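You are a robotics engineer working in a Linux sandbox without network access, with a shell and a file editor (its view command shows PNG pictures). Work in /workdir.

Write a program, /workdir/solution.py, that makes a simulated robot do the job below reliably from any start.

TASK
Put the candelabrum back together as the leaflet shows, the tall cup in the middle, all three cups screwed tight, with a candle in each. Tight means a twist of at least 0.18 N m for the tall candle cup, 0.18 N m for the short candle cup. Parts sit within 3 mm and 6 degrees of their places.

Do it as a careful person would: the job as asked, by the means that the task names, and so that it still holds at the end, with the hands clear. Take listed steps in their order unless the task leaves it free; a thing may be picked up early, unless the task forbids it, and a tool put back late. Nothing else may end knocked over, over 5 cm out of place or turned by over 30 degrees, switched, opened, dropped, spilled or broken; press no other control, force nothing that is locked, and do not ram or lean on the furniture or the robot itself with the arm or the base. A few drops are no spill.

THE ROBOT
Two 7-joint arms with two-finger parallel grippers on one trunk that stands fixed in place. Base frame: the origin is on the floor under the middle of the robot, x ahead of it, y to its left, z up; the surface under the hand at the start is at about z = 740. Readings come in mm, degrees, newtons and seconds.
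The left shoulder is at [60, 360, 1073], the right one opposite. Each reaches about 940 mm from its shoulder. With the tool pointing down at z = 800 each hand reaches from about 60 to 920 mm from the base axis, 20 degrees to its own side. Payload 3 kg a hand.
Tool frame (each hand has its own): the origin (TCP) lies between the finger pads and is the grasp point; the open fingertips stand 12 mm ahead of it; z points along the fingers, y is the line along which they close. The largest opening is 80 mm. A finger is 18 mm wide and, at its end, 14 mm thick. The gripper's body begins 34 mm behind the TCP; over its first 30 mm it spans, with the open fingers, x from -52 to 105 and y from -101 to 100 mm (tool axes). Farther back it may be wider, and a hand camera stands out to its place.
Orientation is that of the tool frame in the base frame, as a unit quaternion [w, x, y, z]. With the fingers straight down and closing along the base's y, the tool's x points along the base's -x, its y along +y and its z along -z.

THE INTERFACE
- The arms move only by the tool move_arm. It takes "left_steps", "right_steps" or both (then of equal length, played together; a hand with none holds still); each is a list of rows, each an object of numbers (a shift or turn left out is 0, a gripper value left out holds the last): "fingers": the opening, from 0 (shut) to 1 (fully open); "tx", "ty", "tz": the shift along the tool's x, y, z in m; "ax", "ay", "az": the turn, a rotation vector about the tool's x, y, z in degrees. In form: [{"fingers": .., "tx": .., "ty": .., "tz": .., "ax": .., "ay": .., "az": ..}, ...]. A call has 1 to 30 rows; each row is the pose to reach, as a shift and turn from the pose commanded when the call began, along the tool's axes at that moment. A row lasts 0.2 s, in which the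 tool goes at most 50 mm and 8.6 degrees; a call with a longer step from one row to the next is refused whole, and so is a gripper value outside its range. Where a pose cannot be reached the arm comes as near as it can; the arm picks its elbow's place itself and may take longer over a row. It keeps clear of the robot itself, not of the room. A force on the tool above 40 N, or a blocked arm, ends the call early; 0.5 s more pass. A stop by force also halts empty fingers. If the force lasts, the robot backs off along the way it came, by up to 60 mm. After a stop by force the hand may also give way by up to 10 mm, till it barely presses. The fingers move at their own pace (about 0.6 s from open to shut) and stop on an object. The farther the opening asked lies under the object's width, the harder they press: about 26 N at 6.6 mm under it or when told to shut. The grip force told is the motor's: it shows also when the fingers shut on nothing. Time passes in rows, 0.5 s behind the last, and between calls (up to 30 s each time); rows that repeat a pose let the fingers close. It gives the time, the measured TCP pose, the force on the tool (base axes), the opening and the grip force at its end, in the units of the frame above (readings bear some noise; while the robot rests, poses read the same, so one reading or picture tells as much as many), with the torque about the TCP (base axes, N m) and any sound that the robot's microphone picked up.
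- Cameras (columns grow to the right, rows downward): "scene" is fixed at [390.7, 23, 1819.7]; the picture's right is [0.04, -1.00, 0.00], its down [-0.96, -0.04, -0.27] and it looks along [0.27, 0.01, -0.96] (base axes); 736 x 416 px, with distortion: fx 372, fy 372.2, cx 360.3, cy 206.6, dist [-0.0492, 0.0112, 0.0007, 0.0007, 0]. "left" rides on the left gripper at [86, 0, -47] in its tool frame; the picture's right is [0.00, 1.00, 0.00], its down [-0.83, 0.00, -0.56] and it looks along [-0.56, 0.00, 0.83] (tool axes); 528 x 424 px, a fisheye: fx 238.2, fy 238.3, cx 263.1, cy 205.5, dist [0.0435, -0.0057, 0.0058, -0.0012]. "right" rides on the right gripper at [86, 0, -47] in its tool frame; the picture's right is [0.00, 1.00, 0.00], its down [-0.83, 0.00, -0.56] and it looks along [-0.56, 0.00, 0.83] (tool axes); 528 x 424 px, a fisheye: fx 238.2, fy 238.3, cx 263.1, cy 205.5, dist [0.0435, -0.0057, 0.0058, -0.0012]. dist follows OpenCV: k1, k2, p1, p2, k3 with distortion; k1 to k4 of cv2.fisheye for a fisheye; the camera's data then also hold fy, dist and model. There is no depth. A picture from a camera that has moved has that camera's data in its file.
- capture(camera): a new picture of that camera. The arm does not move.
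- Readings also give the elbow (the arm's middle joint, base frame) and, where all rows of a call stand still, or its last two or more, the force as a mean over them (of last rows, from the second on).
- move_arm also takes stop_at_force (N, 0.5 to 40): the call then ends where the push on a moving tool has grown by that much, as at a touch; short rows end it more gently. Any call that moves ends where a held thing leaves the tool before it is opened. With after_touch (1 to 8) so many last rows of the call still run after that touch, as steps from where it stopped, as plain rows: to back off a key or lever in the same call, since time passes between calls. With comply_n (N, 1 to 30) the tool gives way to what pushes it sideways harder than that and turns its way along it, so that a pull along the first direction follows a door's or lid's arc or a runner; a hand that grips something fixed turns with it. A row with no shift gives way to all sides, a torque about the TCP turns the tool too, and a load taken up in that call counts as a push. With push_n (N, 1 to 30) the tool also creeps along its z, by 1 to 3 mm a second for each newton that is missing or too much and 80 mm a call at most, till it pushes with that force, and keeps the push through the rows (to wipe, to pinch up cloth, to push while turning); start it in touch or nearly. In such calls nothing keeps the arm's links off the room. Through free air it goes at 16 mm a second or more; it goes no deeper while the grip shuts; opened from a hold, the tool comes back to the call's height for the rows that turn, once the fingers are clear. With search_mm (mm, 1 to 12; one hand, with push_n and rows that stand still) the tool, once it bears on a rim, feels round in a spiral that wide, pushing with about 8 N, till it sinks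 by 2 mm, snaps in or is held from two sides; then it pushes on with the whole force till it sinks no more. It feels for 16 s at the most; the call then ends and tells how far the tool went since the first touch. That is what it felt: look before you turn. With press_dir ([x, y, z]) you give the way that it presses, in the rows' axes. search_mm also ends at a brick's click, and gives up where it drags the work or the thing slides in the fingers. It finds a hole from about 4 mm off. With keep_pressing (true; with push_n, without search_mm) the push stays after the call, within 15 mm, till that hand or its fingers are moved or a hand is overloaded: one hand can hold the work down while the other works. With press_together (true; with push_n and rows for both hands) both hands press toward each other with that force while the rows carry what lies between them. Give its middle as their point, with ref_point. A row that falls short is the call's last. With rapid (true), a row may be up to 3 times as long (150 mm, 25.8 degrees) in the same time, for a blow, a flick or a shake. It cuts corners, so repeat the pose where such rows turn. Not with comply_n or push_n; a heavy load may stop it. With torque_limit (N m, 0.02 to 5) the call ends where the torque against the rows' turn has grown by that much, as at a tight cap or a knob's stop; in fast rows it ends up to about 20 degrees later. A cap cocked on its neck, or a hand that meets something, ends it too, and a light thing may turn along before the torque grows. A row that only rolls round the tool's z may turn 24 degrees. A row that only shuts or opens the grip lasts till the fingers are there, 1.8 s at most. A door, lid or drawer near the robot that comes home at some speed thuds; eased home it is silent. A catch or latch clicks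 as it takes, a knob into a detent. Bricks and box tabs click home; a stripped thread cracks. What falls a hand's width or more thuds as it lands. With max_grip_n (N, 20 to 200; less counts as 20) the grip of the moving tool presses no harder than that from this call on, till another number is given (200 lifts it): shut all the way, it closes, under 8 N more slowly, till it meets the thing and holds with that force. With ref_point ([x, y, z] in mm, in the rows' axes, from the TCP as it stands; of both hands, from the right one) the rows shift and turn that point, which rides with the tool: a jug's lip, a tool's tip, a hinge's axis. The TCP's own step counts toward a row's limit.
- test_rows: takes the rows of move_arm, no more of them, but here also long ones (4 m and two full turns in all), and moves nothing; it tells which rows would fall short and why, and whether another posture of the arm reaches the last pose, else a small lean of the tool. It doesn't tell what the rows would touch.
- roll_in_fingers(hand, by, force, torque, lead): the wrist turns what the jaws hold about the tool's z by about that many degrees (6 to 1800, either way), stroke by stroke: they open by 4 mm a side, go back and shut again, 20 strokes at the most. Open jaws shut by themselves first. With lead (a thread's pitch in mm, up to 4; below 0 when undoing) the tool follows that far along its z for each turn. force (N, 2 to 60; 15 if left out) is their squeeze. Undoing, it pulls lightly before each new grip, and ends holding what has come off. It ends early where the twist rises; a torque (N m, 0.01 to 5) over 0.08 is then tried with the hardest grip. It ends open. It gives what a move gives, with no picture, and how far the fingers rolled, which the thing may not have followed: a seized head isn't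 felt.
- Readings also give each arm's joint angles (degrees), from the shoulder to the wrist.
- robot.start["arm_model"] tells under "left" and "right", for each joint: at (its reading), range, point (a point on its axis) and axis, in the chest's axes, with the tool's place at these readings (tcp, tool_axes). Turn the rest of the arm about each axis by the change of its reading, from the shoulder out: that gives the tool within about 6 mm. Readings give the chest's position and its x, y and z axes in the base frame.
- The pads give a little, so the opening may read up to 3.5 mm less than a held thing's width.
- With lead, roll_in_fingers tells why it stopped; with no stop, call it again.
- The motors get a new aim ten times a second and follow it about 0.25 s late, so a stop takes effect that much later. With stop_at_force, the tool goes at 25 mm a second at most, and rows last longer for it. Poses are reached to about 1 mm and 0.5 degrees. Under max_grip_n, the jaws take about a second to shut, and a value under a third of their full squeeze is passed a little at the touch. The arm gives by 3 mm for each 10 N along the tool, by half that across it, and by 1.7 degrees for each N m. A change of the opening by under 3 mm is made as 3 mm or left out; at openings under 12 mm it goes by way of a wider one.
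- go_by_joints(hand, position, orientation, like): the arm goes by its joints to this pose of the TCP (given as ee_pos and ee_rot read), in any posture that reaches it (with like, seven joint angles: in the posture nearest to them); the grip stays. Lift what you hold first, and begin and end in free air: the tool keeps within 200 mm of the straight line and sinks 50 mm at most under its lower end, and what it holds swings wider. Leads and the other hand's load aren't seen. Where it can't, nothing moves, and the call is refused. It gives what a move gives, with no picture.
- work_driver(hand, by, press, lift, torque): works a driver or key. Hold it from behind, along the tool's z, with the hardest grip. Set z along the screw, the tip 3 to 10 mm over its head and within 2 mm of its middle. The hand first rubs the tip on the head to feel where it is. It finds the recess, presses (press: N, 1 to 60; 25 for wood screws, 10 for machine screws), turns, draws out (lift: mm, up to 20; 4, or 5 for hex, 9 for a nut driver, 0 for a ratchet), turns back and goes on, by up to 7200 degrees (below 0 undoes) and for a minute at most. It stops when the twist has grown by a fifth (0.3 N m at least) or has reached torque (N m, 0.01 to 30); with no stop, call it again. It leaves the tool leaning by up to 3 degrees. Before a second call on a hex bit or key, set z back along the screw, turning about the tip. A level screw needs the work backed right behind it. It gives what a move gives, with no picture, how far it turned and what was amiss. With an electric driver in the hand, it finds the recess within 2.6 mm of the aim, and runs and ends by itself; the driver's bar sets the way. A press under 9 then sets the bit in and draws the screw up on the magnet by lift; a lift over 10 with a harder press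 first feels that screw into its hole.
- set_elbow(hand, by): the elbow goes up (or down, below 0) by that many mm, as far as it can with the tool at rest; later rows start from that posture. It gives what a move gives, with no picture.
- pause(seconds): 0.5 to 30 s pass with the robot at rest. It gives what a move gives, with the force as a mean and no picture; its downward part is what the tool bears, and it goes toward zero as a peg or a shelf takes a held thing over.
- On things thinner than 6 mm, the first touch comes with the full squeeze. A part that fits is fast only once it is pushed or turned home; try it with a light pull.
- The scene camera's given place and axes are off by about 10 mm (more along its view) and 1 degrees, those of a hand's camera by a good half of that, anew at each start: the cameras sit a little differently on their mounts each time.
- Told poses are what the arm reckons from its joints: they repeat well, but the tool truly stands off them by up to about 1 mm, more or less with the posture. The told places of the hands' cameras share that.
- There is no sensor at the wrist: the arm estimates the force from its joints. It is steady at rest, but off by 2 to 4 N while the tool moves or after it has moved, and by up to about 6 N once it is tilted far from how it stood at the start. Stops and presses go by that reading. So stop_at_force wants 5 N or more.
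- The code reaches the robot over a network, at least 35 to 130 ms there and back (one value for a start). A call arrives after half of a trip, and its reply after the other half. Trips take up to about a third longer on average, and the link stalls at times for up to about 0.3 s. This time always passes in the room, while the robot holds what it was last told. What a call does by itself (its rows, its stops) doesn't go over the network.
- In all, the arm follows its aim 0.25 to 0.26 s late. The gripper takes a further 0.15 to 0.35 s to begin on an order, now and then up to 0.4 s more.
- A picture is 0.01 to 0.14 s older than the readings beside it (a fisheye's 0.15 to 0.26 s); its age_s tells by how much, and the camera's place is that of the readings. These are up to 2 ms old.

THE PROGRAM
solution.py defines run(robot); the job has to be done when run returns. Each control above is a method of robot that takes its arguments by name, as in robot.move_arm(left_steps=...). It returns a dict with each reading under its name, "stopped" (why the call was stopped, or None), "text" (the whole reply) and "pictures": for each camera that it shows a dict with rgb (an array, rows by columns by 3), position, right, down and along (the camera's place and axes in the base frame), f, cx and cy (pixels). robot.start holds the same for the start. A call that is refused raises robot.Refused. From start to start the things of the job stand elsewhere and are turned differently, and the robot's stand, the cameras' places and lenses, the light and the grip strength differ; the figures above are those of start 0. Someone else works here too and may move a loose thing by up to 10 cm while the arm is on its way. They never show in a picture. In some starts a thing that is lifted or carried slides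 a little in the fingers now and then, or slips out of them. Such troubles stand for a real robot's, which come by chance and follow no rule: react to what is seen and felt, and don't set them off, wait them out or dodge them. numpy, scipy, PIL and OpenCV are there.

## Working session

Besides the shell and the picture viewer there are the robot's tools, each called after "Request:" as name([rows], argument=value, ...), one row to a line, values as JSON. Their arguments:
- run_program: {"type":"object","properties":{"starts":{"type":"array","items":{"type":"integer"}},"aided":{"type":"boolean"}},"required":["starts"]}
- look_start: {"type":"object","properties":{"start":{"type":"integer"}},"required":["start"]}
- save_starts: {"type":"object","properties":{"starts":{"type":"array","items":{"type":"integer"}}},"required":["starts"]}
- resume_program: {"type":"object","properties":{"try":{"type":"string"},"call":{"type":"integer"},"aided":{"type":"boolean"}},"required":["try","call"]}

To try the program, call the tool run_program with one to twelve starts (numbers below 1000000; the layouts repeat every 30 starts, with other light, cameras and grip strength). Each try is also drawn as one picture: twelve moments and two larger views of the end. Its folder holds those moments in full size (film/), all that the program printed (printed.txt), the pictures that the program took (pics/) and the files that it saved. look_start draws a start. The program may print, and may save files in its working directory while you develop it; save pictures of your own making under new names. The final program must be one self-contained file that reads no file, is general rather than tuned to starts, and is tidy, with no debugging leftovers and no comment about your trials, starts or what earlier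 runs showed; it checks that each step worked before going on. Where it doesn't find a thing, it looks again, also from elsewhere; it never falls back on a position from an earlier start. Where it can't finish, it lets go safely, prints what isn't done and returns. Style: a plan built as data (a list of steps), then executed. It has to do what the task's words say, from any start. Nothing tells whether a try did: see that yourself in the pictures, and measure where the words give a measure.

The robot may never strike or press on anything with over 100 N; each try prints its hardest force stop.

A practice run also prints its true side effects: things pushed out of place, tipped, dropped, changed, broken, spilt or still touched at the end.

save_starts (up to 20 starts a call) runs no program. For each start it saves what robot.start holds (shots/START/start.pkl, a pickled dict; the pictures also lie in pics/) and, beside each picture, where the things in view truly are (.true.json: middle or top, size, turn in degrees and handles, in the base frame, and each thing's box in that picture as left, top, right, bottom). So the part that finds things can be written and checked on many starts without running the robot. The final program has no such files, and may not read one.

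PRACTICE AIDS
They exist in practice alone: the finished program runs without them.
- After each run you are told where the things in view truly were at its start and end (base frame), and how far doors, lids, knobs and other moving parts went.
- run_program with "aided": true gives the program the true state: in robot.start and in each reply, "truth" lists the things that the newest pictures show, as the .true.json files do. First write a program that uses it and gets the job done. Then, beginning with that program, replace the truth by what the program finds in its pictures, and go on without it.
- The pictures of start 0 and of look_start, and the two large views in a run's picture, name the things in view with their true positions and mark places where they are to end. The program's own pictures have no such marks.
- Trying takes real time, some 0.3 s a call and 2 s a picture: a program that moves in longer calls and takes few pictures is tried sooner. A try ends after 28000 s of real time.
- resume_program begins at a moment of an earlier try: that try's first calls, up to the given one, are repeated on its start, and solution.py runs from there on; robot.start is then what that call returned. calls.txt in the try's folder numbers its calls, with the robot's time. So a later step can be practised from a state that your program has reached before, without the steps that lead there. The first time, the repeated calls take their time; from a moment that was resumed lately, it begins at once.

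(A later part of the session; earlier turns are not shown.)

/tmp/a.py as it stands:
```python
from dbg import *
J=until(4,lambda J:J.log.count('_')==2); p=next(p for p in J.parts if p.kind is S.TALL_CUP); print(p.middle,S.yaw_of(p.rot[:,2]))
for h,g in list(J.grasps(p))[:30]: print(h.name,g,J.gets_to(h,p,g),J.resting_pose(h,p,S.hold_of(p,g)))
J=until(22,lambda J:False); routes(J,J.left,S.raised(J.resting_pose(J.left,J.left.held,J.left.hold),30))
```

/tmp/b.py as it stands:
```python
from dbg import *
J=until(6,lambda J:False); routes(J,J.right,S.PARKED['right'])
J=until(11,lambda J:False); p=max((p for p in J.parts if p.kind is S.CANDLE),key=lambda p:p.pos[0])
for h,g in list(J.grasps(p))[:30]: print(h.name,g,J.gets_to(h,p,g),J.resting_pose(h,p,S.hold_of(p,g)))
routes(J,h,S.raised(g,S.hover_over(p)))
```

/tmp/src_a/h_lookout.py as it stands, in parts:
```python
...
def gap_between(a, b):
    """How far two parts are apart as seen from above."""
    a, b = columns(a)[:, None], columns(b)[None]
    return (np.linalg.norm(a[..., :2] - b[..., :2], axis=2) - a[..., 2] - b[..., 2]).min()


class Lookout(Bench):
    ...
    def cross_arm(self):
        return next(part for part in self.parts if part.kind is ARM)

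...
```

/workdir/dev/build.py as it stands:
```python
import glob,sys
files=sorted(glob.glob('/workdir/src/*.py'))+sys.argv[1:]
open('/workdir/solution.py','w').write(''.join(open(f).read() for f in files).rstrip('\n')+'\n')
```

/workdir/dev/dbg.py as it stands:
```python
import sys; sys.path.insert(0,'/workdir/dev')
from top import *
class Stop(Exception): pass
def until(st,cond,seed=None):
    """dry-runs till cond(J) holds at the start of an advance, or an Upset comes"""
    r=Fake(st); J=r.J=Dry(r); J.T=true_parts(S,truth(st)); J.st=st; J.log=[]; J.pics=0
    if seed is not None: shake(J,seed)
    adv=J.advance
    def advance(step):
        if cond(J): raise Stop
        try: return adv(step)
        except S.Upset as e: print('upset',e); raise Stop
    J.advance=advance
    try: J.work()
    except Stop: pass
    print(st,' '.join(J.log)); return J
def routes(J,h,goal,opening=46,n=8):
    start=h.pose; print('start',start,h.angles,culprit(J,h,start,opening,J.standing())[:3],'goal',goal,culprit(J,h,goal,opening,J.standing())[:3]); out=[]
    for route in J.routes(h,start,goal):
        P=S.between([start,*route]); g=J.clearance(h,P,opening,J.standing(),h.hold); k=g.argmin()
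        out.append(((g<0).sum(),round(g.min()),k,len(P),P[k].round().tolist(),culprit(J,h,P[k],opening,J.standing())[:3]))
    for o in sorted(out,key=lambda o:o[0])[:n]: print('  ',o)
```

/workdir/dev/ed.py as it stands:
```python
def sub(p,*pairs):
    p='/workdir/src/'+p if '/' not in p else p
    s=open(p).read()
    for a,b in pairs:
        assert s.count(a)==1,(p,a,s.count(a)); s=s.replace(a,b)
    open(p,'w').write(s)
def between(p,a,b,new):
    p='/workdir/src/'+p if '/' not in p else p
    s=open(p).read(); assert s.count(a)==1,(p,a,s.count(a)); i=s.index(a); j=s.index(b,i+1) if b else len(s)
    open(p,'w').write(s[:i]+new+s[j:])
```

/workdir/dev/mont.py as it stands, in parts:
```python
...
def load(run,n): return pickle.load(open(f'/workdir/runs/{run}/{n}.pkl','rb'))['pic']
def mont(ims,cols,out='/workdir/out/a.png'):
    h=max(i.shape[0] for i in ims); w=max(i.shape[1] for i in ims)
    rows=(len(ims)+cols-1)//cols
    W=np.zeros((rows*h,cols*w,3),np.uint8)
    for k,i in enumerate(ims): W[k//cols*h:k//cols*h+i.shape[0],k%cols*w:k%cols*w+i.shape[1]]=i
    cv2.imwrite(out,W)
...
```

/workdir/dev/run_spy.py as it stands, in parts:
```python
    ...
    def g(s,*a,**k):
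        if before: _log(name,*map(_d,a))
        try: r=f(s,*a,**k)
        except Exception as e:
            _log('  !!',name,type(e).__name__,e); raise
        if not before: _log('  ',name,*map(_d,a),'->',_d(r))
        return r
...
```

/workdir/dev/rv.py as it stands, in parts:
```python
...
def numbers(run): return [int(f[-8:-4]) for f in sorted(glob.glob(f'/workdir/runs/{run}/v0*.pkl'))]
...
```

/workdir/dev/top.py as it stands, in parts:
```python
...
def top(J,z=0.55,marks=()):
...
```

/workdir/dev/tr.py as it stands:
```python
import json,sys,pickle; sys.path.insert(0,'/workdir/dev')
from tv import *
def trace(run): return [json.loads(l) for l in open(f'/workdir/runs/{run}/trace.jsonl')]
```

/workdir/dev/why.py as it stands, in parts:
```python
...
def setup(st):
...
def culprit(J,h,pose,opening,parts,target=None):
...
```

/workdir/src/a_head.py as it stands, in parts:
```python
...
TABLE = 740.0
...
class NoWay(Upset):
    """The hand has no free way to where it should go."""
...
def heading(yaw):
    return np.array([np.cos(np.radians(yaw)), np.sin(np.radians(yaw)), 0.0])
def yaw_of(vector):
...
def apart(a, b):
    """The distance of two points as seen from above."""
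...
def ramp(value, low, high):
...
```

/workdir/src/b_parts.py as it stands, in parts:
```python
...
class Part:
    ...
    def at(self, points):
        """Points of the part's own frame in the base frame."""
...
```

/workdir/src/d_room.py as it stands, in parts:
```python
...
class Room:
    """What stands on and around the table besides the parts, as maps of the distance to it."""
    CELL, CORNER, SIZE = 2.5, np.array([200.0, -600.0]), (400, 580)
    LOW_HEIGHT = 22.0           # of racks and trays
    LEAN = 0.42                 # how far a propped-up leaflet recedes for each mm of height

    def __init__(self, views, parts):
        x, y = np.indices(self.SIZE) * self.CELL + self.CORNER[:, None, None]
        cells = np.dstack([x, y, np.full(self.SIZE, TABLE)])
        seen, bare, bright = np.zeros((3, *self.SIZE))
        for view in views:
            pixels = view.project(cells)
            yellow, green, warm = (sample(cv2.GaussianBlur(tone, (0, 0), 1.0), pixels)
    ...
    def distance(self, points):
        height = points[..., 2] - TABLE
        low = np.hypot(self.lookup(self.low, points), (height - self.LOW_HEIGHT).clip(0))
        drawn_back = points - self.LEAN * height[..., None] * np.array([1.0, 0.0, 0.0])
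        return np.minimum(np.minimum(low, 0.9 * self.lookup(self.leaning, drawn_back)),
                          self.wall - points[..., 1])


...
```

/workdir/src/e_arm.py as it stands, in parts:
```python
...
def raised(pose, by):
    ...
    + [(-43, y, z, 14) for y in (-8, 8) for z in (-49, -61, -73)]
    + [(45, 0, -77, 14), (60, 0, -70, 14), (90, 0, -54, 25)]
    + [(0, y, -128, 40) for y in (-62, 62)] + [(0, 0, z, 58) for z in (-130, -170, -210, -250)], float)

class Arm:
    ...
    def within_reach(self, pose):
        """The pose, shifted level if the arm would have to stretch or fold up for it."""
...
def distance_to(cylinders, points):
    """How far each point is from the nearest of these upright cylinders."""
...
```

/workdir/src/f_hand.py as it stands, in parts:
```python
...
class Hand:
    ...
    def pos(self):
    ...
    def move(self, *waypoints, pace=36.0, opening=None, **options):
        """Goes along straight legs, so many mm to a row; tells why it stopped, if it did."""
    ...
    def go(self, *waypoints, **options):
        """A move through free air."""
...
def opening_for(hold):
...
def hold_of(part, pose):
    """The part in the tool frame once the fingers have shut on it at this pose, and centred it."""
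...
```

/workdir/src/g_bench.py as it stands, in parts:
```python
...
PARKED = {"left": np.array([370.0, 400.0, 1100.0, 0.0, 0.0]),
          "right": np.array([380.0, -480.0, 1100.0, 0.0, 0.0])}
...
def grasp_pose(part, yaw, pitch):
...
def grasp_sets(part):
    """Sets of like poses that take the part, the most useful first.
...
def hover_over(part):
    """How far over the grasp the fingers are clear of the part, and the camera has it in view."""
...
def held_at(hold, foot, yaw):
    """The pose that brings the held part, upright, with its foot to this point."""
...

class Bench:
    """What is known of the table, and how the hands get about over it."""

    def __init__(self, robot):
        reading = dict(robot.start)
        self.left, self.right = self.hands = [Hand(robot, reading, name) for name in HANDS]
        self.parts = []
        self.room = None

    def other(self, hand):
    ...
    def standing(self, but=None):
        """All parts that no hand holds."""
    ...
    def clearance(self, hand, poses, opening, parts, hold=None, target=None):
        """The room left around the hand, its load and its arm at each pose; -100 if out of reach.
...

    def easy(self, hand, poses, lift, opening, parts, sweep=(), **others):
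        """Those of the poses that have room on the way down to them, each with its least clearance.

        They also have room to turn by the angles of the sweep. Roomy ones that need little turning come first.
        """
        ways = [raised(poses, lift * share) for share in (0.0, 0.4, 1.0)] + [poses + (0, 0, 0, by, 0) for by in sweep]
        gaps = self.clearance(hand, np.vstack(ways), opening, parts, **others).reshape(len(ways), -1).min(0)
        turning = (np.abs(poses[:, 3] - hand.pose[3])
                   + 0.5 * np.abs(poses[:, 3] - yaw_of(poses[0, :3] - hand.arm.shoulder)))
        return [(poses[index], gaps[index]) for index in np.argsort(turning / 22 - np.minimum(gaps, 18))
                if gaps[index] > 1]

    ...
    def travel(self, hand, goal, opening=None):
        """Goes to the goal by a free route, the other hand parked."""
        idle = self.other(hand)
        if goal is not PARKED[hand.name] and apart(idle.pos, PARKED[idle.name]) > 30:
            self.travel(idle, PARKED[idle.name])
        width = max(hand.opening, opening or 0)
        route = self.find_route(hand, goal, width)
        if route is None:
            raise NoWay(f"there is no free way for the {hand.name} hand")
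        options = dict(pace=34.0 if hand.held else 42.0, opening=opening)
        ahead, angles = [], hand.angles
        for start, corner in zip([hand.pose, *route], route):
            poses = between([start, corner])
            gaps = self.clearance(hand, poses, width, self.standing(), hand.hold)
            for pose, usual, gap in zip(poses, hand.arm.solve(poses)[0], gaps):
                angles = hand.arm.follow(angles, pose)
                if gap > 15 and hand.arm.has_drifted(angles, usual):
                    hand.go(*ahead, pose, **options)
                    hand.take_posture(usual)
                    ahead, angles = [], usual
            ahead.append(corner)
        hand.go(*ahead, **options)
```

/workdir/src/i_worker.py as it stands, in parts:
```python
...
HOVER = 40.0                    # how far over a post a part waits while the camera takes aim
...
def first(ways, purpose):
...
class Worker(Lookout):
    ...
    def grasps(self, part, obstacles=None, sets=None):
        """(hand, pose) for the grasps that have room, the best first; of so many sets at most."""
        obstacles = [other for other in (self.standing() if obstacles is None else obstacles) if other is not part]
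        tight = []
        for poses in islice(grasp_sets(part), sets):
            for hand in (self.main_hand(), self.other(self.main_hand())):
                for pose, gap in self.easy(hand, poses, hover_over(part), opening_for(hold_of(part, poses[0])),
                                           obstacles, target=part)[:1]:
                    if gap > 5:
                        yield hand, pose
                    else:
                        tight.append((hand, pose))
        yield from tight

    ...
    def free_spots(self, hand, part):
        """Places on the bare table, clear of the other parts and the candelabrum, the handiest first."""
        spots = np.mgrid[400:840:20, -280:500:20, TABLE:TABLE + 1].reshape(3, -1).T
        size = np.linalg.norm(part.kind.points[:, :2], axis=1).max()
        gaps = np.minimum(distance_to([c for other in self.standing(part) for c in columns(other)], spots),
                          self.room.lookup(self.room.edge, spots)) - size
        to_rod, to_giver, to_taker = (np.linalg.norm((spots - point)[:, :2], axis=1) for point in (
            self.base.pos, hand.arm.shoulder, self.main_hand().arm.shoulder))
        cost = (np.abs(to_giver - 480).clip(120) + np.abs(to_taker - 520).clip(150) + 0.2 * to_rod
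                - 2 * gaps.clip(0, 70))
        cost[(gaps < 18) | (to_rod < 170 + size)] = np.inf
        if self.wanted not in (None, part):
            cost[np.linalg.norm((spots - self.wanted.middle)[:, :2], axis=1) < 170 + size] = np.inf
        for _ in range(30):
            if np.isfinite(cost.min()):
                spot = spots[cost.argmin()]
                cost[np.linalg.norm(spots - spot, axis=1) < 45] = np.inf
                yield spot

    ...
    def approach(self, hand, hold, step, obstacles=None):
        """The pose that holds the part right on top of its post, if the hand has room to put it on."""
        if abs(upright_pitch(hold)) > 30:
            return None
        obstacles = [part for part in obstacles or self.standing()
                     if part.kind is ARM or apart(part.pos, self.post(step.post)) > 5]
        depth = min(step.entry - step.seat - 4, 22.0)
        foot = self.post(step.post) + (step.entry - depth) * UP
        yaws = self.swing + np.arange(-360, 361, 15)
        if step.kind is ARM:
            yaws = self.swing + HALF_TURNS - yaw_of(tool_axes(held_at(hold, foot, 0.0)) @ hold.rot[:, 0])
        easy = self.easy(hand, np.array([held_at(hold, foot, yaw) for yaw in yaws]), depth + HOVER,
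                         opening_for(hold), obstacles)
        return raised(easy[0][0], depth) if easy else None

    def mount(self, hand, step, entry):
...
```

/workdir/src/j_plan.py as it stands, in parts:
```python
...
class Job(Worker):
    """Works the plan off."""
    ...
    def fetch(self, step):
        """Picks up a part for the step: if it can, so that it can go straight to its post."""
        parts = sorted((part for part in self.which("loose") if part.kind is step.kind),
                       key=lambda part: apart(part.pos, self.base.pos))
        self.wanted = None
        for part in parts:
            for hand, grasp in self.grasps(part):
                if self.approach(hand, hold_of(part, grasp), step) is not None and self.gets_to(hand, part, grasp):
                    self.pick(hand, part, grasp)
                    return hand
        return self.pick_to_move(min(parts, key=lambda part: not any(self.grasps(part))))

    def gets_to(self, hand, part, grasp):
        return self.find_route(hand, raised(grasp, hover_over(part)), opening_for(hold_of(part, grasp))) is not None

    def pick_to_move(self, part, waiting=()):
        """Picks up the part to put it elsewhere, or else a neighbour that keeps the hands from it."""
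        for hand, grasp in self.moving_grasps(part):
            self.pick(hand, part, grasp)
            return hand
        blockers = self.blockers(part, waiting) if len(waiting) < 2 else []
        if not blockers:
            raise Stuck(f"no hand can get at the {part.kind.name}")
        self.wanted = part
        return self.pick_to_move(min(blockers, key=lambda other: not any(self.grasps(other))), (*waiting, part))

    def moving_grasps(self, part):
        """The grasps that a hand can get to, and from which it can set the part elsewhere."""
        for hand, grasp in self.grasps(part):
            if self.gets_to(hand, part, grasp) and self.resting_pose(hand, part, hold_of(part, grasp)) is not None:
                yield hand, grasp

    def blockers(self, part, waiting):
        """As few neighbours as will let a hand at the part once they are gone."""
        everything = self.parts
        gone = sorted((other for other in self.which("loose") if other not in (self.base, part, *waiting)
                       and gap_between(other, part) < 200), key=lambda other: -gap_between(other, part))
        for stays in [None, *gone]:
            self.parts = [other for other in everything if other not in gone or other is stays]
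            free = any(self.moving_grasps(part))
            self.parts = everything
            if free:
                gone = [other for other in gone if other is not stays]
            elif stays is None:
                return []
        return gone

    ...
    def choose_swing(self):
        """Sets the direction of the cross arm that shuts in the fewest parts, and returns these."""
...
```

```bash
cd /workdir; export OMP_NUM_THREADS=1; export PYTHONPATH=/workdir/dev:$PYTHONPATH; python /tmp/a.py > /tmp/1.txt 2>&1 & python /tmp/b.py > /tmp/2.txt 2>&1; wait; cat /tmp/1.txt /tmp/2.txt | cut -c1-250; cat > /tmp/py <<'E'
#!/bin/bash
export OMP_NUM_THREADS=1 PYTHONPATH=/workdir/dev:$PYTHONPATH; cd /workdir; exec python "$@"
E
chmod +x /tmp/py
```

```text
4 L:bell L:flut L:ruby L:bead L:cros L:spoo/12 L:drip/12 L:tall/12 _ L:tall _
[460.  260.  754.1] -150.0
right [445.2 251.5 761.4  30.   24. ] False [424.9 117.2 780.2 -30.  -60.5]
right [445.6 251.7 761.6  30.   20. ] False [425.1 117.1 779.8 -30.  -64.5]
left [ 447.5  252.8  762.  -150.     0. ] True [ 447.5  252.8  762.  -150.     0. ]
right [447.5 252.8 762.   30.    0. ] False [420.  105.6 762.   90.    0. ]
left [ 448.7  253.5  761.8 -150.    12. ] True [ 448.7  253.5  761.8 -150.    12. ]
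right [446.3 252.1 761.8  30.   12. ] False [420.8 119.5 782.6 -30.  -55. ]
left [448.7 253.5 761.8  30.  -12. ] True [446.9 260.  761.8   0.  -12. ]
right [448.7 253.5 761.8  30.  -12. ] False [420.  106.9 761.8  90.  -12. ]
left [ 449.8  254.1  761.4 -150.    24. ] True [ 449.8  254.1  761.4 -150.    24. ]
right [445.2 251.5 761.4  30.   24. ] False [424.9 117.2 780.2 -30.  -60.5]
left [449.8 254.1 761.4  30.  -24. ] True [448.2 260.  761.4   0.  -24. ]
right [445.2 251.5 761.4 210.  -24. ] False [434.8 111.5 761.4 -30.  -24. ]
left [450.7 254.6 760.8  30.  -35. ] True [450.7 254.6 760.8  30.  -35. ]
right [444.3 250.9 760.8 210.  -35. ] False [435.7 110.9 760.8 -30.  -35. ]
left [460.  260.  760.6 -60.    0. ] True [460.  260.  760.6 -90.    0. ]
right [460.  260.  760.6 120.    0. ] False [420.  120.  760.6 180.    0. ]
right [460.7 258.8 760.5 120.   12. ] False [420.  120.  760.5 180.    0. ]
left [460.7 258.8 760.5 -60.  -12. ] True [460.  260.  760.5 -90.    0. ]
right [460.7 258.8 760.5 -60.  -12. ] False [420.  120.  760.5   0.    0. ]
right [461.3 257.7 760.  120.   24. ] True [420.  120.  760.4 180.    0. ]
left [461.3 257.7 760.  -60.  -24. ] True [460.  260.  760.4 -90.    0. ]
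right [461.3 257.7 760.  -60.  -24. ] False [420.  120.  760.4   0.    0. ]
left [461.9 256.8 759.4 -60.  -35. ] True [460.  260.  760.3 -90.    0. ]
right [461.9 256.8 759.4 -60.  -35. ] False [420.  120.  760.3   0.    0. ]
upset there is no free way for the left hand
22 L:bell/12 L:flut L:ruby L:bead/12 L:cros L:spoo L:drip/12 L:tall/12 _ L:tall
start [ 427.5  312.8  762.  -150.     0. ] [  11.8   18.3   -2.   158.2   10.     3.5 -150. ] (50, 'table', 'palm(-13, -90, -45)') goal [532.8 432.5 792.  120.    0. ] (21, 'cross arm', 'palm(90, 0, -54)')
   (np.int64(3), -100, np.int64(46), 52, [533.0, 432.0, 862.0, 120.0, 0.0], (-100, 'reach [  3.  10. -11. 142.   4.  28. 108.]'))
   (np.int64(6), -100, np.int64(48), 57, [533.0, 432.0, 892.0, 120.0, 0.0], (-100, 'reach [  3.   6. -12. 142.   2.  32. 110.]'))
   (np.int64(8), -100, np.int64(50), 61, [533.0, 432.0, 922.0, 120.0, 0.0], (-100, 'reach [  3.   2. -12. 141.   1.  37. 111.]'))
   (np.int64(9), -100, np.int64(50), 62, [480.0, 373.0, 862.0, 113.0, 0.0], (-100, 'reach [  3.   3.  -5. 153.   1.  24. 111.]'))
   (np.int64(10), -100, np.int64(52), 65, [533.0, 432.0, 952.0, 120.0, 0.0], (-100, 'reach [  3.  -2. -12. 140.  -0.  42. 112.]'))
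   (np.int64(12), -100, np.int64(52), 67, [480.0, 373.0, 892.0, 113.0, 0.0], (-100, 'reach [  3.  -2.  -5. 153.  -0.  30. 112.]'))
   (np.int64(12), -100, np.int64(54), 69, [533.0, 432.0, 982.0, 120.0, 0.0], (-100, 'reach [  3.  -5. -12. 139.  -1.  46. 112.]'))
   (np.int64(14), -100, np.int64(54), 71, [480.0, 373.0, 922.0, 113.0, 0.0], (-100, 'reach [  3.  -7.  -5. 152.  -1.  35. 112.]'))
upset there is no free way for the right hand
6 L:bell L:flut/12 L:ruby L:bead/12 L:cros L:spoo L:drip L:tall _ R:tall/24 v L:tall
start [417.2 124.9 817.7 120.  -60.5] [ 53.5  55.6  19.5  80.3 -56.5  99.3 -29. ] (20, 'tall candle cup', 'tip') goal [ 380. -480. 1100.    0.    0.] (388, 'table', 'palm(-13, -90, -45)')
   (np.int64(8), -39, np.int64(8), 67, [417.0, 125.0, 932.0, 120.0, -43.0], (108, 'cross arm', 'palm(13, -90, -45)'))
   (np.int64(8), -39, np.int64(8), 74, [417.0, 125.0, 932.0, 120.0, -43.0], (108, 'cross arm', 'palm(13, -90, -45)'))
   (np.int64(8), -39, np.int64(8), 77, [417.0, 125.0, 932.0, 120.0, -43.0], (108, 'cross arm', 'palm(13, -90, -45)'))
   (np.int64(9), -42, np.int64(9), 72, [417.0, 125.0, 943.0, 120.0, -42.0], (114, 'cross arm', 'palm(0, -90, -45)'))
   (np.int64(9), -42, np.int64(9), 79, [417.0, 125.0, 943.0, 120.0, -42.0], (114, 'cross arm', 'palm(0, -90, -45)'))
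   (np.int64(9), -42, np.int64(9), 82, [417.0, 125.0, 943.0, 120.0, -42.0], (114, 'cross arm', 'palm(0, -90, -45)'))
   (np.int64(21), -77, np.int64(16), 66, [417.0, 125.0, 1046.0, 120.0, -60.0], (179, 'cross arm', 'palm(-13, -90, -45)'))
   (np.int64(23), -77, np.int64(16), 77, [417.0, 125.0, 1046.0, 120.0, -60.0], (179, 'cross arm', 'palm(-13, -90, -45)'))
upset no hand can get at the candle
11 L:marb ->[ 0. 60.] L:bell L:flut L:ruby L:bead L:spoo/-35 v
Traceback (most recent call last):
  File "/tmp/b.py", line 5, in <module>
    routes(J,h,S.raised(g,S.hover_over(p)))
             ^
NameError: name 'h' is not defined
```

```bash
cd /workdir; cat > /tmp/e.py <<'E'
import sys; sys.path.insert(0,'/workdir/dev')
from ed import *
between('g_bench.py','    def easy(','    def routes(','''    def easy(self, hand, poses, lift, opening, parts, sweep=(), hold=None, target=None):
        """Those of the poses that the hand can get to and go down to, each with its least clearance.

        They also have room to turn by the angles of the sweep. Roomy ones that need little turning come first.
        """
        ways = [raised(poses, lift * share) for share in (0.0, 0.4, 1.0)] + [poses + (0, 0, 0, by, 0) for by in sweep]
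        gaps = self.clearance(hand, np.vstack(ways), opening, parts, hold, target).reshape(len(ways), -1).min(0)
        turning = (np.abs(poses[:, 3] - hand.pose[3])
                   + 0.5 * np.abs(poses[:, 3] - yaw_of(poses[0, :3] - hand.arm.shoulder)))
        cut_off = []
        for index in np.argsort(turning / 22 - np.minimum(gaps, 18)):
            if gaps[index] > 1 and all(abs(poses[index, 3] - yaw) > 20 for yaw in cut_off):
                if any(self.free_routes(hand, PARKED[hand.name], ways[2][index], opening, parts, hold)):
                    yield poses[index], gaps[index]
                else:
                    cut_off.append(poses[index, 3])

''')
between('g_bench.py','    def routes(','        options = dict(','''    def free_routes(self, hand, start, goal, opening, parts, hold):
        """Routes that have room all along, each better than the one before."""
        at_ends = self.clearance(hand, np.array([start, goal]), opening, parts, hold)
        lowest = TABLE + 100 + (hold.at(hold.kind.points)[:, 2].max() if hold else 0)
        best = -np.inf
        for route in routes(hand.arm, start, goal, lowest):
            poses = between([start, *route])
            if 25 - 0.25 * len(poses) < best:
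                continue
            gaps = self.clearance(hand, poses, opening, parts, hold)
            off = [np.linalg.norm((poses - end) * (1, 1, 0, 1.5, 1.5), axis=1) for end in (start, goal)]
            if at_ends[0] == -100:
                gaps[(gaps == -100) & (np.linalg.norm(poses - start, axis=1) < 60)] = 25
            excused = np.max([(25 - max(gap, 0)) * ramp(d, 70, 10) for gap, d in zip(at_ends, off)], 0)
            score = min(25, (gaps + excused.clip(0)).min()) - 0.25 * len(poses)
            if gaps.min() >= max(min(0, *at_ends) - 1, -20) and score > best:
                best = score
                yield route

    def travel(self, hand, goal, opening=None):
        """Goes to the goal by a free route, the other hand parked."""
        idle, parked = self.other(hand), PARKED[hand.name]
        if goal is not parked and apart(idle.pos, PARKED[idle.name]) > 30:
            self.travel(idle, PARKED[idle.name])
        width = max(hand.opening, opening or 0)
        for stops in ((hand.pose, goal), (hand.pose, parked, goal)):
            legs = [list(self.free_routes(hand, *ends, width, self.standing(), hand.hold))
                    for ends in zip(stops, stops[1:])]
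            if all(legs):
                break
        else:
            raise NoWay(f"there is no free way for the {hand.name} hand")
        route = [corner for leg in legs for corner in leg[-1]]
''')
sub('g_bench.py',('class Bench:','''def routes(arm, start, goal, lowest):
    """Ways from start to goal: up, across and down; some level the tool on top, some halt to turn the wrist."""
    if apart(start, goal) < 25:
        yield [goal]
    in_front = arm.shoulder + 480 * heading(20 * arm.inward)
    for height in np.arange(max(start[2], goal[2], lowest), 1135, 30):
        for level in (False, True) if max(abs(start[4]), abs(goal[4])) > 22 else (False,):
            ends = [arm.within_reach(np.r_[pose[:2], height, pose[3], 0 if level else pose[4]]) for pose in (start, goal)]
            up, down = ([raised(pose, min(45, height - pose[2]))] if level else [] for pose in (start, goal))
            yield [*up, *ends, *down, goal]
            for halt in ((start + goal) / 2, in_front):
                bearing = yaw_of(halt[:3] - arm.shoulder)
                halts = [arm.within_reach(np.r_[halt[:2], height, end[3] + bearing - yaw_of(end[:3] - arm.shoulder), end[4]])
                         for end in ends]
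                yield [*up, ends[0], *halts, ends[1], *down, goal]


class Bench:'''))
sub('i_worker.py',('''                for pose, gap in self.easy(hand, poses, hover_over(part), opening_for(hold_of(part, poses[0])),
                                           obstacles, target=part)[:1]:''','''                opening = opening_for(hold_of(part, poses[0]))
                for pose, gap in islice(self.easy(hand, poses, hover_over(part), opening, obstacles, target=part), 1):'''),
('''        easy = self.easy(hand, np.array([held_at(hold, foot, yaw) for yaw in yaws]), depth + HOVER,
                         opening_for(hold), obstacles)
        return raised(easy[0][0], depth) if easy else None
''','''        poses = np.array([held_at(hold, foot, yaw) for yaw in yaws])
        for pose, _ in self.easy(hand, poses, depth + HOVER, opening_for(hold), obstacles):
            return raised(pose, depth)
        return None
'''))
sub('j_plan.py',(' and self.gets_to(hand, part, grasp):\n                    self.pick',':\n                    self.pick'),
('if self.gets_to(hand, part, grasp) and self.resting_pose','if self.resting_pose'),
('The grasps that a hand can get to, and from which it can set','The grasps from which a hand can set'),
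('gap_between(other, part) < 200','gap_between(other, part) < 300'))
between('j_plan.py','    def gets_to(','    def pick_to_move(','')
sub('/workdir/dev/dbg.py',('J.routes(h,start,goal)','S.routes(h.arm,start,goal,840)'))
E
python /tmp/e.py; dev/dry.sh 4 6 8 11 19 22 26 0
```

```text
4 ok t=790 calls=278 pics=71 resets=7 cpu=43 worst=(0, 0, [397.0, 498.0, 995.0, 75.0, -0.0]) swing=-103
     L:bell L:flut L:ruby L:bead L:cros L:spoo/12 L:drip/12 L:tall/12 _ R:tall/24 v L:tall L:drip L:drip L:shor L:shor L:cand L:cand/24 R:cand/12
6 ok t=785 calls=276 pics=72 resets=6 cpu=53 worst=(7, 2, [692.0, 327.0, 757.0, -120.0, -0.0]) swing=-149
     L:bell L:flut/12 L:ruby L:bead/12 L:cros L:spoo L:drip L:tall _ R:tall/24 v L:tall L:drip L:drip L:shor/-24 R:shor L:cand L:cand L:cand/12
8 ok t=827 calls=307 pics=80 resets=8 cpu=109 worst=(-8, 3, [858.0, 119.0, 756.0, -45.0, 24.0]) swing=-112
     L:marb ->[-30.   0.] L:bell L:flut L:ruby L:bead L:cand v L:drip/24 v L:cros L:spoo L:drip L:tall/12 _ L:tall/24 v L:tall L:drip L:drip L:shor/12 L:shor L:cand/12 L:cand R:cand/12
11 FAILED it went wrong too often at put the cross arm (middle) t=338 calls=209 pics=60 resets=1 cpu=194 worst=(23, 2, [906.0, 394.0, 773.0, -150.0, -35.0]) swing=-98
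     L:marb ->[ 0. 60.] L:bell L:flut L:ruby L:bead L:spoo/-35 v L:cand v L:cand v L:cand v L:cand v L:cand v L:cand v L:cand v L:cand v L:cand v L:cand v L:cand v L:cand v L:cand v
Trying again: no hand can get at the beaded collar.
19 FAILED no hand can get at the beaded collar at put the beaded collar (middle) t=115 calls=51 pics=12 resets=2 cpu=14 worst=(11, 2, [721.0, 344.0, 757.0, -15.0, 0.0]) swing=-107
     L:bell L:flut L:ruby
22 ok t=776 calls=269 pics=71 resets=3 cpu=42 worst=(3, 3, [795.0, 244.0, 755.0, -120.0, 12.0]) swing=-101
     L:bell/12 L:flut L:ruby L:bead/12 L:cros L:spoo L:drip/12 L:tall/12 _ R:tall/24 v L:tall L:drip/12 L:drip L:shor L:shor L:cand L:cand L:cand
Trying again: no hand can get at the cross arm.
26 FAILED no hand can get at the cross arm at put the cross arm (middle) t=151 calls=70 pics=18 resets=2 cpu=29 worst=(31, 8, [505.0, 343.0, 1100.0, -3.0, 0.0]) swing=-94
     L:marb ->[-60. -30.] L:bell/12 L:flut L:ruby L:bead
0 ok t=776 calls=276 pics=69 resets=10 cpu=34 worst=(13, 4, [806.0, 51.0, 755.0, 15.0, 12.0]) swing=-114
     L:bell L:flut L:ruby L:bead L:cros L:spoo/12 L:drip L:tall/24 v L:tall R:drip L:drip/12 L:shor L:shor L:cand L:cand R:cand/24
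```

```bash
cd /workdir; cat > /tmp/a.py <<'E'
from dbg import *
def table(J,p,hands,obst=None):
    print(J.st,p.kind.name,p.middle,'base',J.base.pos,'wall',J.room.wall)
    for h in hands:
        for poses in S.grasp_sets(p):
            w=S.opening_for(S.hold_of(p,poses[0]))
            res=[(min((culprit(J,h,S.raised(g,l),w,J.standing(p) if obst is None else obst,p) for l in (0,S.hover_over(p))),key=lambda c:c[0]),g[3]) for g in poses]
            res.sort(key=lambda e:-e[0][0])
            if res[0][0][0]>-40: print('   ',h.name,poses[0][4],[(round(b[1]),b[0][:3]) for b in res[:2]])
if sys.argv[1]=='11':
    J=until(11,lambda J:J.log.count('v')==2); p=max((p for p in J.parts if p.kind is S.CANDLE),key=lambda p:p.pos[0]); table(J,p,J.hands)
    print([(q.kind.name,q.pos) for q in J.choose_swing()]); mont([top(J)],1)
else:
    J=setup(19); p=next(p for p in J.parts if p.kind is S.COLLAR); table(J,p,[J.left])
    routes(J,J.left,S.raised(S.grasp_pose(p,-90,-47),40),n=4)
    J=setup(26); table(J,J.cross_arm(),[J.left])
E
/tmp/py /tmp/a.py 11 > /tmp/1.txt 2>&1 & /tmp/py /tmp/a.py 0 > /tmp/2.txt 2>&1; wait; cat /tmp/1.txt /tmp/2.txt | cut -c1-250
```

```text
11 L:marb ->[ 0. 60.] L:bell L:flut L:ruby L:bead L:spoo/-35 v L:cand v
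11 candle [921. 131. 773.] base [801. 252. 740.] wall 557.5
    left -47.0 [(-180, (0, 'candle', 'link2')), (-195, (-2, 'beaded collar', 'palm(0, -62, -128)'))]
[('candle', array([921., 131., 740.]))]
19 beaded collar [401. 520. 745.] base [605. 198. 740.] wall 557.5
    left 0.0 [(75, (-20, 'room', 'palm(0, 0, -130)')), (90, (-20, 'room', 'palm(0, 0, -130)'))]
    left 12.0 [(60, (-35, 'room', 'link1')), (45, (-45, 'room', 'palm(-13, 90, -45)'))]
    left -24.0 [(-45, (-37, 'room', 'palm(13, 90, -45)')), (-60, (-38, 'room', 'palm(90, 0, -54)'))]
    left -35.0 [(-60, (-22, 'room', 'palm(90, 0, -54)')), (-75, (-26, 'room', 'palm(90, 0, -54)'))]
    left -30.0 [(-60, (-29, 'room', 'palm(90, 0, -54)')), (-45, (-33, 'room', 'palm(13, 90, -45)'))]
    left -47.0 [(-60, (-3, 'room', 'palm(90, 0, -54)')), (-75, (-5, 'room', 'palm(90, 0, -54)'))]
start [ 660.  170. 1030.    0.  -10.] [ 25.7  22.1 -10.6  93.1   6.9  74.9  13.2] (107, 'rod', 'tip') goal [401.  516.3 796.3 -90.  -47. ] (-6, 'room', 'palm(90, 0, -54)')
   (np.int64(18), -6, np.int64(31), 49, [401.0, 516.0, 1030.0, -90.0, -47.0], (-6, 'room', 'palm(90, 0, -54)'))
   (np.int64(18), -6, np.int64(52), 70, [401.0, 516.0, 1030.0, -90.0, -47.0], (-6, 'room', 'palm(90, 0, -54)'))
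   (np.int64(18), -6, np.int64(56), 74, [401.0, 516.0, 1030.0, -90.0, -47.0], (-6, 'room', 'palm(90, 0, -54)'))
   (np.int64(20), -6, np.int64(33), 53, [401.0, 516.0, 1060.0, -90.0, -47.0], (-6, 'room', 'palm(90, 0, -54)'))
26 cross arm [838. 474. 746.] base [602. 358. 740.] wall 560.0
    left 0.0 [(-40, (-8, 'room', 'palm(13, 90, -45)')), (-148, (-14, 'room', 'palm(13, -90, -45)'))]
    left 12.0 [(32, (-9, 'room', 'palm(-13, 90, -45)')), (20, (-16, 'room', 'palm(-13, 90, -45)'))]
    left -12.0 [(-148, (-9, 'room', 'palm(13, -90, -45)')), (-160, (-16, 'room', 'palm(13, -90, -45)'))]
    left 24.0 [(20, (-13, 'room', 'palm(-13, 90, -45)')), (8, (-19, 'room', 'palm(-13, 90, -45)'))]
    left -24.0 [(-160, (-13, 'room', 'palm(13, -90, -45)')), (-148, (-20, 'rod', 'link3'))]
    left -35.0 [(164, (-36, 'room', 'palm(0, -78, -95)')), (152, (-45, 'room', 'palm(0, -62, -128)'))]
    left -30.0 [(-160, (-27, 'rod', 'link3')), (152, (-40, 'room', 'palm(0, -62, -128)'))]
```

```bash
cd /workdir; cat > /tmp/a.py <<'E'
from rv import *
ims=[]
for run in ('018_start19','017_start10'):
    ns=numbers(run)
    for k in (5,10):
        v=pickle.load(open(f'/workdir/runs/{run}/v{ns[k]:04d}.pkl','rb')); im=np.ascontiguousarray(v['pic']['rgb'][::-1,::-1,::-1])
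        ims.append(cv2.convertScaleAbs(cv2.resize(im,None,fx=1.4,fy=1.4,interpolation=cv2.INTER_CUBIC),alpha=1.5))
mont(ims,2)
E
/tmp/py /tmp/a.py; ls shots/19/pics
```

```text
000_left.json
000_left.png
000_left.true.json
000_right.json
000_right.png
000_right.true.json
000_scene.json
000_scene.png
000_scene.true.json
```

View /workdir/out/a.png

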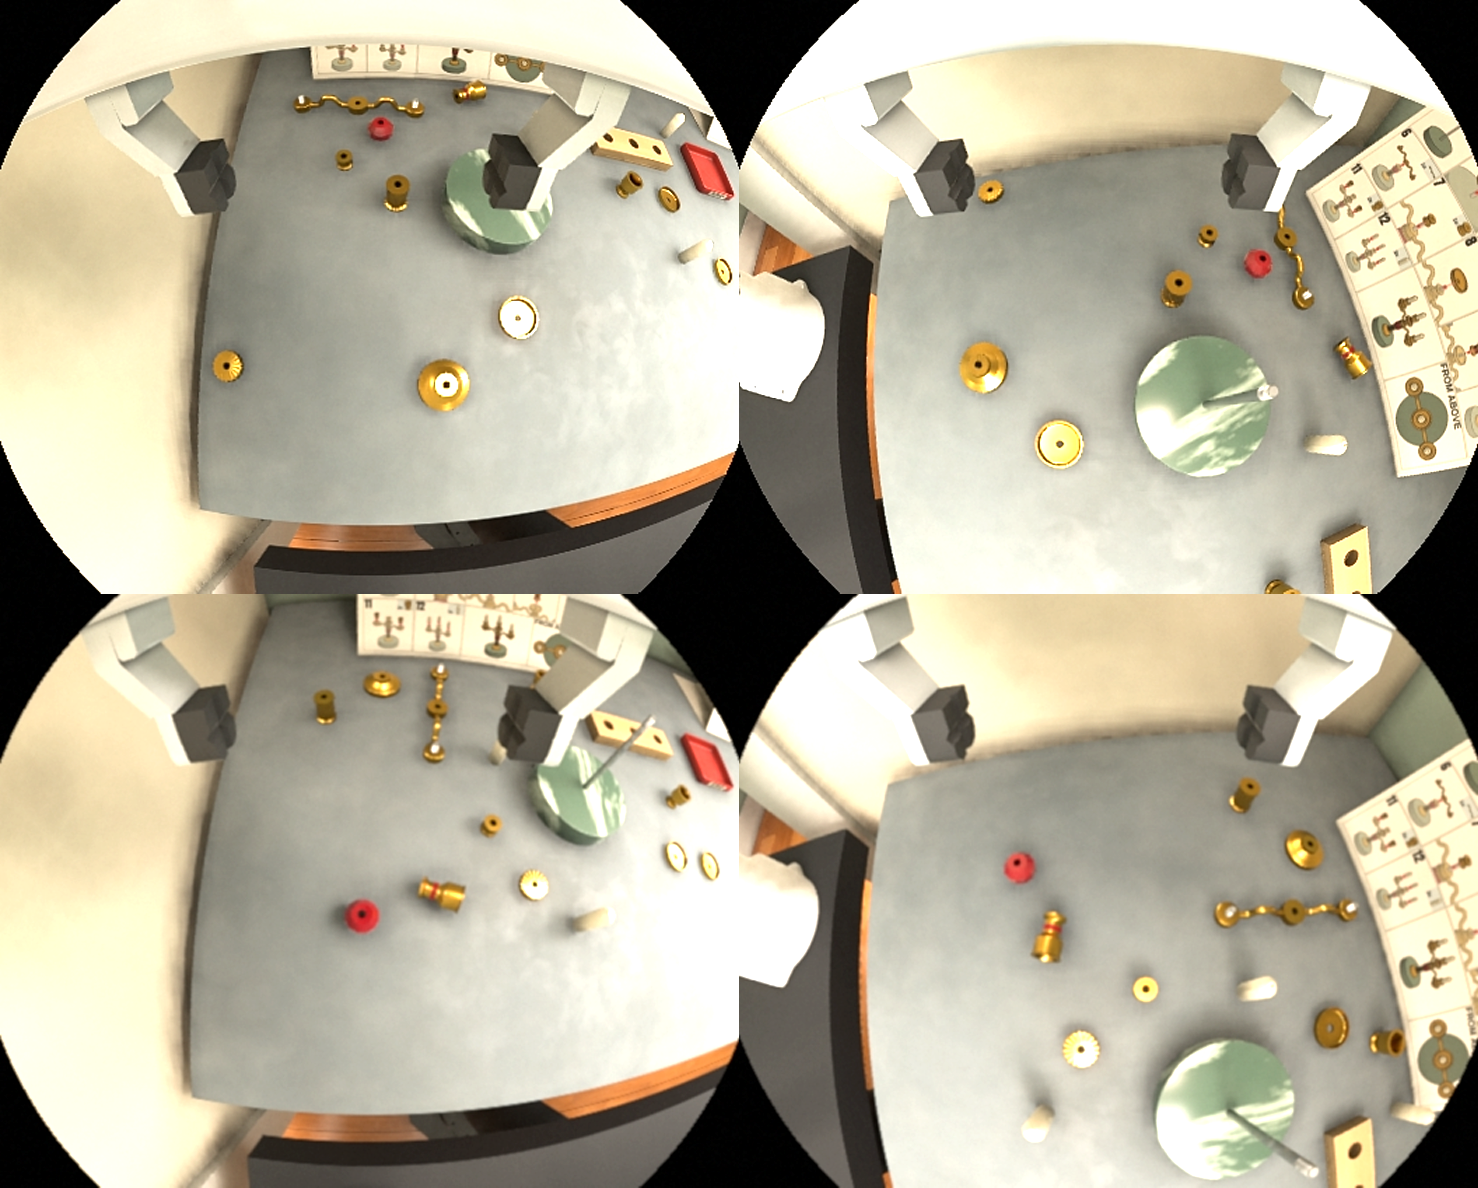

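```bash
cd /workdir; cat > dev/run_wall.py <<'E'


def run(robot):
    job = Job(robot); h = job.left
    for x, z, yaw, pitch in ((520, 900, 0, 0), (520, 900, -90, 0), (520, 900, -90, -35)):
        h.go(np.array([x, 380, z, yaw, pitch], float))
        h.go(np.array([x, 425 if yaw == 0 or pitch == 0 else 470, z, yaw, pitch], float))
        stop = h.move(np.array([x, 600, z, yaw, pitch], float), pace=3.0, stop_at_force=6)
        print(stop, h.pose.round(1), h.reading["left_ft_force"], h.angles)
        h.go(np.array([x, 380, z, yaw, pitch], float))
E
python dev/build.py dev/run_wall.py
```

```text
(no output)
```

Request:
run_program(starts=[19], aided=true)

```text
start 19: the program ran to its end; ended at 29 s after 12 calls; force stops 0; side effects: none; picture: runs/019_start19/film.png
truly, at the start (base frame, mm): marble base middle [605.0, 198.0, 829.0], turned -74.0 degrees; bell foot middle [383.0, 280.0, 750.0], turned -179.0 degrees; fluted stem middle [607.0, 326.0, 760.0], turned 169.0 degrees; ruby glass ball middle [721.0, 344.0, 754.0], turned 8.0 degrees; beaded collar middle [401.0, 520.0, 745.0], turned -30.0 degrees; cross arm middle [780.0, 377.0, 753.0], turned 85.0 degrees; spool neck middle [669.0, 393.0, 749.0], turned 2.0 degrees; drip pan middle [456.0, 186.0, 745.0], turned 170.0 degrees; dinner candle middle [729.0, 122.0, 773.0], turned -125.0 degrees; drip pan middle [530.0, -256.0, 745.0], turned -43.0 degrees; dinner candle middle [548.0, -140.0, 773.0], turned -12.0 degrees; drip pan middle [655.0, -150.0, 745.0], turned -86.0 degrees; dinner candle middle [822.0, -228.0, 773.0], turned 95.0 degrees; tall candle cup middle [811.0, 205.0, 755.0], turned 114.0 degrees; short candle cup middle [657.0, -40.0, 758.0],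 turned -3.0 degrees; short candle cup middle [911.0, -124.0, 758.0], turned -28.0 degrees
truly, at the end (base frame, mm): marble base middle [605.0, 198.0, 829.0], turned -74.0 degrees; bell foot middle [383.0, 280.0, 750.0], turned -179.0 degrees; fluted stem middle [607.0, 326.0, 760.0], turned 169.0 degrees; ruby glass ball middle [721.0, 344.0, 754.0], turned 8.0 degrees; beaded collar middle [401.0, 520.0, 745.0], turned -30.0 degrees; cross arm middle [780.0, 377.0, 753.0], turned 85.0 degrees; spool neck middle [669.0, 393.0, 749.0], turned 2.0 degrees; drip pan middle [456.0, 186.0, 745.0], turned 170.0 degrees; dinner candle middle [729.0, 122.0, 773.0], turned -125.0 degrees; drip pan middle [530.0, -256.0, 745.0], turned -43.0 degrees; dinner candle middle [548.0, -140.0, 773.0], turned -12.0 degrees; drip pan middle [655.0, -150.0, 745.0], turned -86.0 degrees; dinner candle middle [822.0, -228.0, 773.0], turned 95.0 degrees; tall candle cup middle [811.0, 205.0, 755.0], turned 114.0 degrees; short candle cup middle [657.0, -40.0, 758.0], turned -3.0 degrees; short candle cup middle [911.0, -124.0, 758.0], turned -28.0 degrees
stopped in row 20 (left hand): the force on the tool changed by as much as was asked; the commanded pose now lies on the row's line, as far along as the tool got [519.7 479.3 899.3  -0.    0. ] [-0.6, -0.4, -0.7] [ -8.5   4.5  -5.9 142.2   0.7  33.4 -15. ]
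stopped in row 18 (left hand): the force on the tool changed by as much as was asked; the commanded pose now lies on the row's line, as far along as the tool got [ 5.195e+02  4.712e+02  8.997e+02 -8.980e+01 -3.000e-01] [-1.3, -0.3, -0.8] [ -10.2    4.1   -3.3  142.6   -0.2   33.2 -103.2]
stopped in row 23 (left hand): the force on the tool changed by as much as was asked; the commanded pose now lies on the row's line, as far along as the tool got [520.1 530.7 900.  -90.  -35.6] [-1.5, 1.1, 1.5] [ -6.4   7.3  -7.1 140.  -59.1  40.  -54.2]
```

```bash
cd /workdir; cat > /tmp/e.py <<'E'
import sys; sys.path.insert(0,'/workdir/dev')
from ed import *
sub('d_room.py',('''    LEAN = 0.42 ''','''    WALL_GAP = 16.0             # between the table and the wall on its left
    LEAN = 0.42 '''),
('self.wall - points[..., 1])','self.wall + self.WALL_GAP - points[..., 1])'))
sub('e_arm.py',('''    + [(45, 0, -77, 14), (60, 0, -70, 14), (90, 0, -54, 25)]
''','''    + [(45, 0, -77, 14), (60, 0, -70, 14)]
    + [ball for y in (-7, 7) for ball in ((88, y, -52, 15), (97, y, -66, 17))]
'''))
sub('i_worker.py',('''            cost[np.linalg.norm((spots - self.wanted.middle)[:, :2], axis=1) < 170 + size] = np.inf
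''','''            shoulder = min((each.arm.shoulder for each in self.hands), key=lambda at: apart(at, self.wanted.middle))
            lane = self.wanted.middle + np.outer((0, 100, 200), heading(yaw_of(shoulder - self.wanted.middle)))
            cost[distance_to([(x, y, 150 + size, np.inf) for x, y, _ in lane], spots) == 0] = np.inf
'''))
E
python /tmp/e.py; N=3 dev/dry.sh 11 19 26 1 2 3 4 5 6 7 8 9 10 12 13 14 15 16
```

```text
11 ok t=837 calls=307 pics=80 resets=6 cpu=85 worst=(3, 1, [917.0, 131.0, 792.0, -180.0, -47.0]) swing=-98
     L:marb ->[ 0. 60.] L:bell L:flut L:ruby L:bead L:spoo/24 v L:cand v L:cand/-47 v L:cros L:spoo L:drip R:tall/24 v L:tall L:drip L:drip L:shor/12 L:shor L:cand L:cand L:cand/12
19 ok t=848 calls=313 pics=78 resets=13 cpu=38 worst=(6, 2, [484.0, 340.0, 754.0, 0.0, -47.0]) swing=-107
     L:bell L:flut L:ruby L:bead/-47 v L:bead L:cros L:spoo/12 L:drip L:tallE _ R:tall/24 v L:tall L:drip L:drip L:shor R:shor/-35 v L:shor L:cand/12 L:cand R:cand/12
     13 Trying again: there is no free way for the right hand.
26 FAILED it went wrong too often at put the tall candle cup (middle) t=227 calls=104 pics=31 resets=2 cpu=90 worst=(42, 1, [883.0, 136.0, 761.0, 171.0, -24.0]) swing=-90
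     L:bell/12 L:flut L:ruby L:bead L:cros L:spoo L:drip L:tall/-24 _ R:tall/24 R:tall/24 R:tall/24 R:tall/24 R:tall/24 R:tall/24 R:tall/24 R:tall/24 R:tall/24 R:tall/24 R:tall/24 R:tall/24 R:tall/24
1 ok t=743 calls=260 pics=69 resets=4 cpu=34 worst=(12, 1, [668.0, 264.0, 754.0, -0.0, 0.0]) swing=-99
     L:bell L:flut L:ruby L:bead L:cros L:spoo L:drip L:tall/24 v L:tall L:drip L:drip L:shor L:shor L:cand/12 L:cand R:cand/24
2 ok t=755 calls=267 pics=72 resets=3 cpu=56 worst=(14, 2, [689.0, 376.0, 754.0, 30.0, -0.0]) swing=-29
     L:bell L:flut L:ruby L:bead/-24 L:cros L:spoo L:drip L:tall/24 v L:tall L:drip L:cand v L:drip/-12 L:shor L:shor L:cand L:cand R:cand/24
3 ok t=769 calls=275 pics=71 resets=6 cpu=39 worst=(6, 2, [720.0, 389.0, 755.0, -120.0, 12.0]) swing=-100
     L:marb ->[-30.   0.] L:bell L:flut/12 L:ruby L:bead/-24 L:cros L:spoo L:drip/12 L:tall/24 v L:tall L:drip L:drip L:shor L:shor/12 L:cand/12 L:cand/12 R:cand/24
4 ok t=791 calls=279 pics=72 resets=7 cpu=40 worst=(13, 2, [702.0, 395.0, 756.0, -105.0, 12.0]) swing=-103
     L:bell L:flut L:ruby L:bead L:cros L:spoo/12 L:drip/12 L:tall/12 _ R:tall/24 v L:tall L:drip L:drip L:shor L:shor L:cand L:cand/24 R:cand/12
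5 ok t=778 calls=274 pics=72 resets=4 cpu=44 worst=(12, 2, [850.0, 14.0, 756.0, -180.0, -30.0]) swing=-114
     L:bell L:flut L:ruby L:bead L:cros L:spoo L:drip L:tall _ L:tall/24 v L:tall L:drip L:drip/-30 L:shor/12 L:shor L:cand/24 L:cand R:cand/12
6 ok t=785 calls=276 pics=72 resets=6 cpu=50 worst=(7, 2, [692.0, 327.0, 757.0, -120.0, -0.0]) swing=-149
     L:bell L:flut/12 L:ruby L:bead/12 L:cros L:spoo L:drip L:tall _ R:tall/24 v L:tall L:drip L:drip L:shor/-24 R:shor L:cand L:cand L:cand/12
7 ok t=760 calls=268 pics=71 resets=5 cpu=46 worst=(14, 1, [751.0, 398.0, 754.0, -0.0, 0.0]) swing=-15
     L:marb ->[-150.  105.] L:bell L:flut/12 L:ruby L:bead/24 L:cros/12 L:spoo/24 L:drip L:tall/24 v L:tall L:drip L:drip L:shor L:shor L:cand L:cand L:cand
8 ok t=827 calls=307 pics=80 resets=8 cpu=122 worst=(-6, 3, [858.0, 119.0, 756.0, -45.0, 24.0]) swing=-112
     L:marb ->[-30.   0.] L:bell L:flut L:ruby L:bead L:cand v L:drip/24 v L:cros L:spoo L:drip L:tall/12 _ L:tall/24 v L:tall L:drip L:drip L:shor/12 L:shor L:cand/12 L:cand R:cand/12
9 ok t=771 calls=272 pics=72 resets=5 cpu=34 worst=(18, 1, [542.0, 130.0, 777.0, -75.0, -0.0]) swing=-102
     L:bell L:flut/12 L:ruby/12 L:bead L:cros L:spoo/12 L:drip L:tall/24 v L:tall L:drip L:drip L:shor L:shor L:cand/12 L:cand R:cand v L:cand
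10 ok t=760 calls=268 pics=72 resets=3 cpu=100 worst=(7, 2, [822.0, 80.0, 777.0, -30.0, 12.0]) swing=-147
     L:bell L:flut L:ruby L:bead L:shor/12 v L:cros L:spoo L:drip/12 L:tall/-48 v L:tall L:drip L:drip L:shor L:shor L:cand/24 L:cand R:cand/24
12 ok t=765 calls=265 pics=69 resets=6 cpu=35 worst=(37, 8, [426.0, 318.0, 959.0, -27.0, 0.0]) swing=-82
     L:bell L:flut L:ruby L:bead L:cros L:spoo L:drip R:tall/-48 v L:tall L:drip L:drip L:shor/12 L:shor L:cand L:cand L:cand
13 ok t=771 calls=274 pics=72 resets=4 cpu=34 worst=(27, 2, [776.0, 299.0, 754.0, -33.0, 0.0]) swing=-106
     L:bell L:flut L:ruby L:bead L:cros L:spoo L:drip L:tall/24 v L:tall L:drip L:drip L:shor R:shor R:cand R:cand/24 R:cand/-47 v L:cand
14 ok t=789 calls=277 pics=72 resets=6 cpu=35 worst=(11, 1, [796.0, 156.0, 794.0, 60.0, -0.0]) swing=-107
     L:bell L:flut L:ruby L:bead L:cros L:spoo/12 L:drip R:tall/24 _ R:tall/24 v L:tall L:drip L:drip L:shor L:shor L:cand R:cand/24 L:cand
15 ok t=791 calls=279 pics=72 resets=7 cpu=39 worst=(23, 2, [605.0, 231.0, 761.0, 30.0, 24.0]) swing=-120
     L:bell L:flut L:ruby L:bead L:cros L:spoo L:drip L:tall/12 _ R:tall/24 v L:tall L:drip L:drip L:shor L:shor R:cand/24 L:cand L:cand/24
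16 ok t=734 calls=254 pics=69 resets=2 cpu=30 worst=(10, 1, [739.0, 59.0, 755.0, 150.0, 12.0]) swing=-106
     L:bell L:flut L:ruby L:bead/12 L:cros L:spoo L:drip/12 L:tall/20 v L:tall L:drip L:drip L:shor L:shor L:cand L:cand/12 L:cand
```

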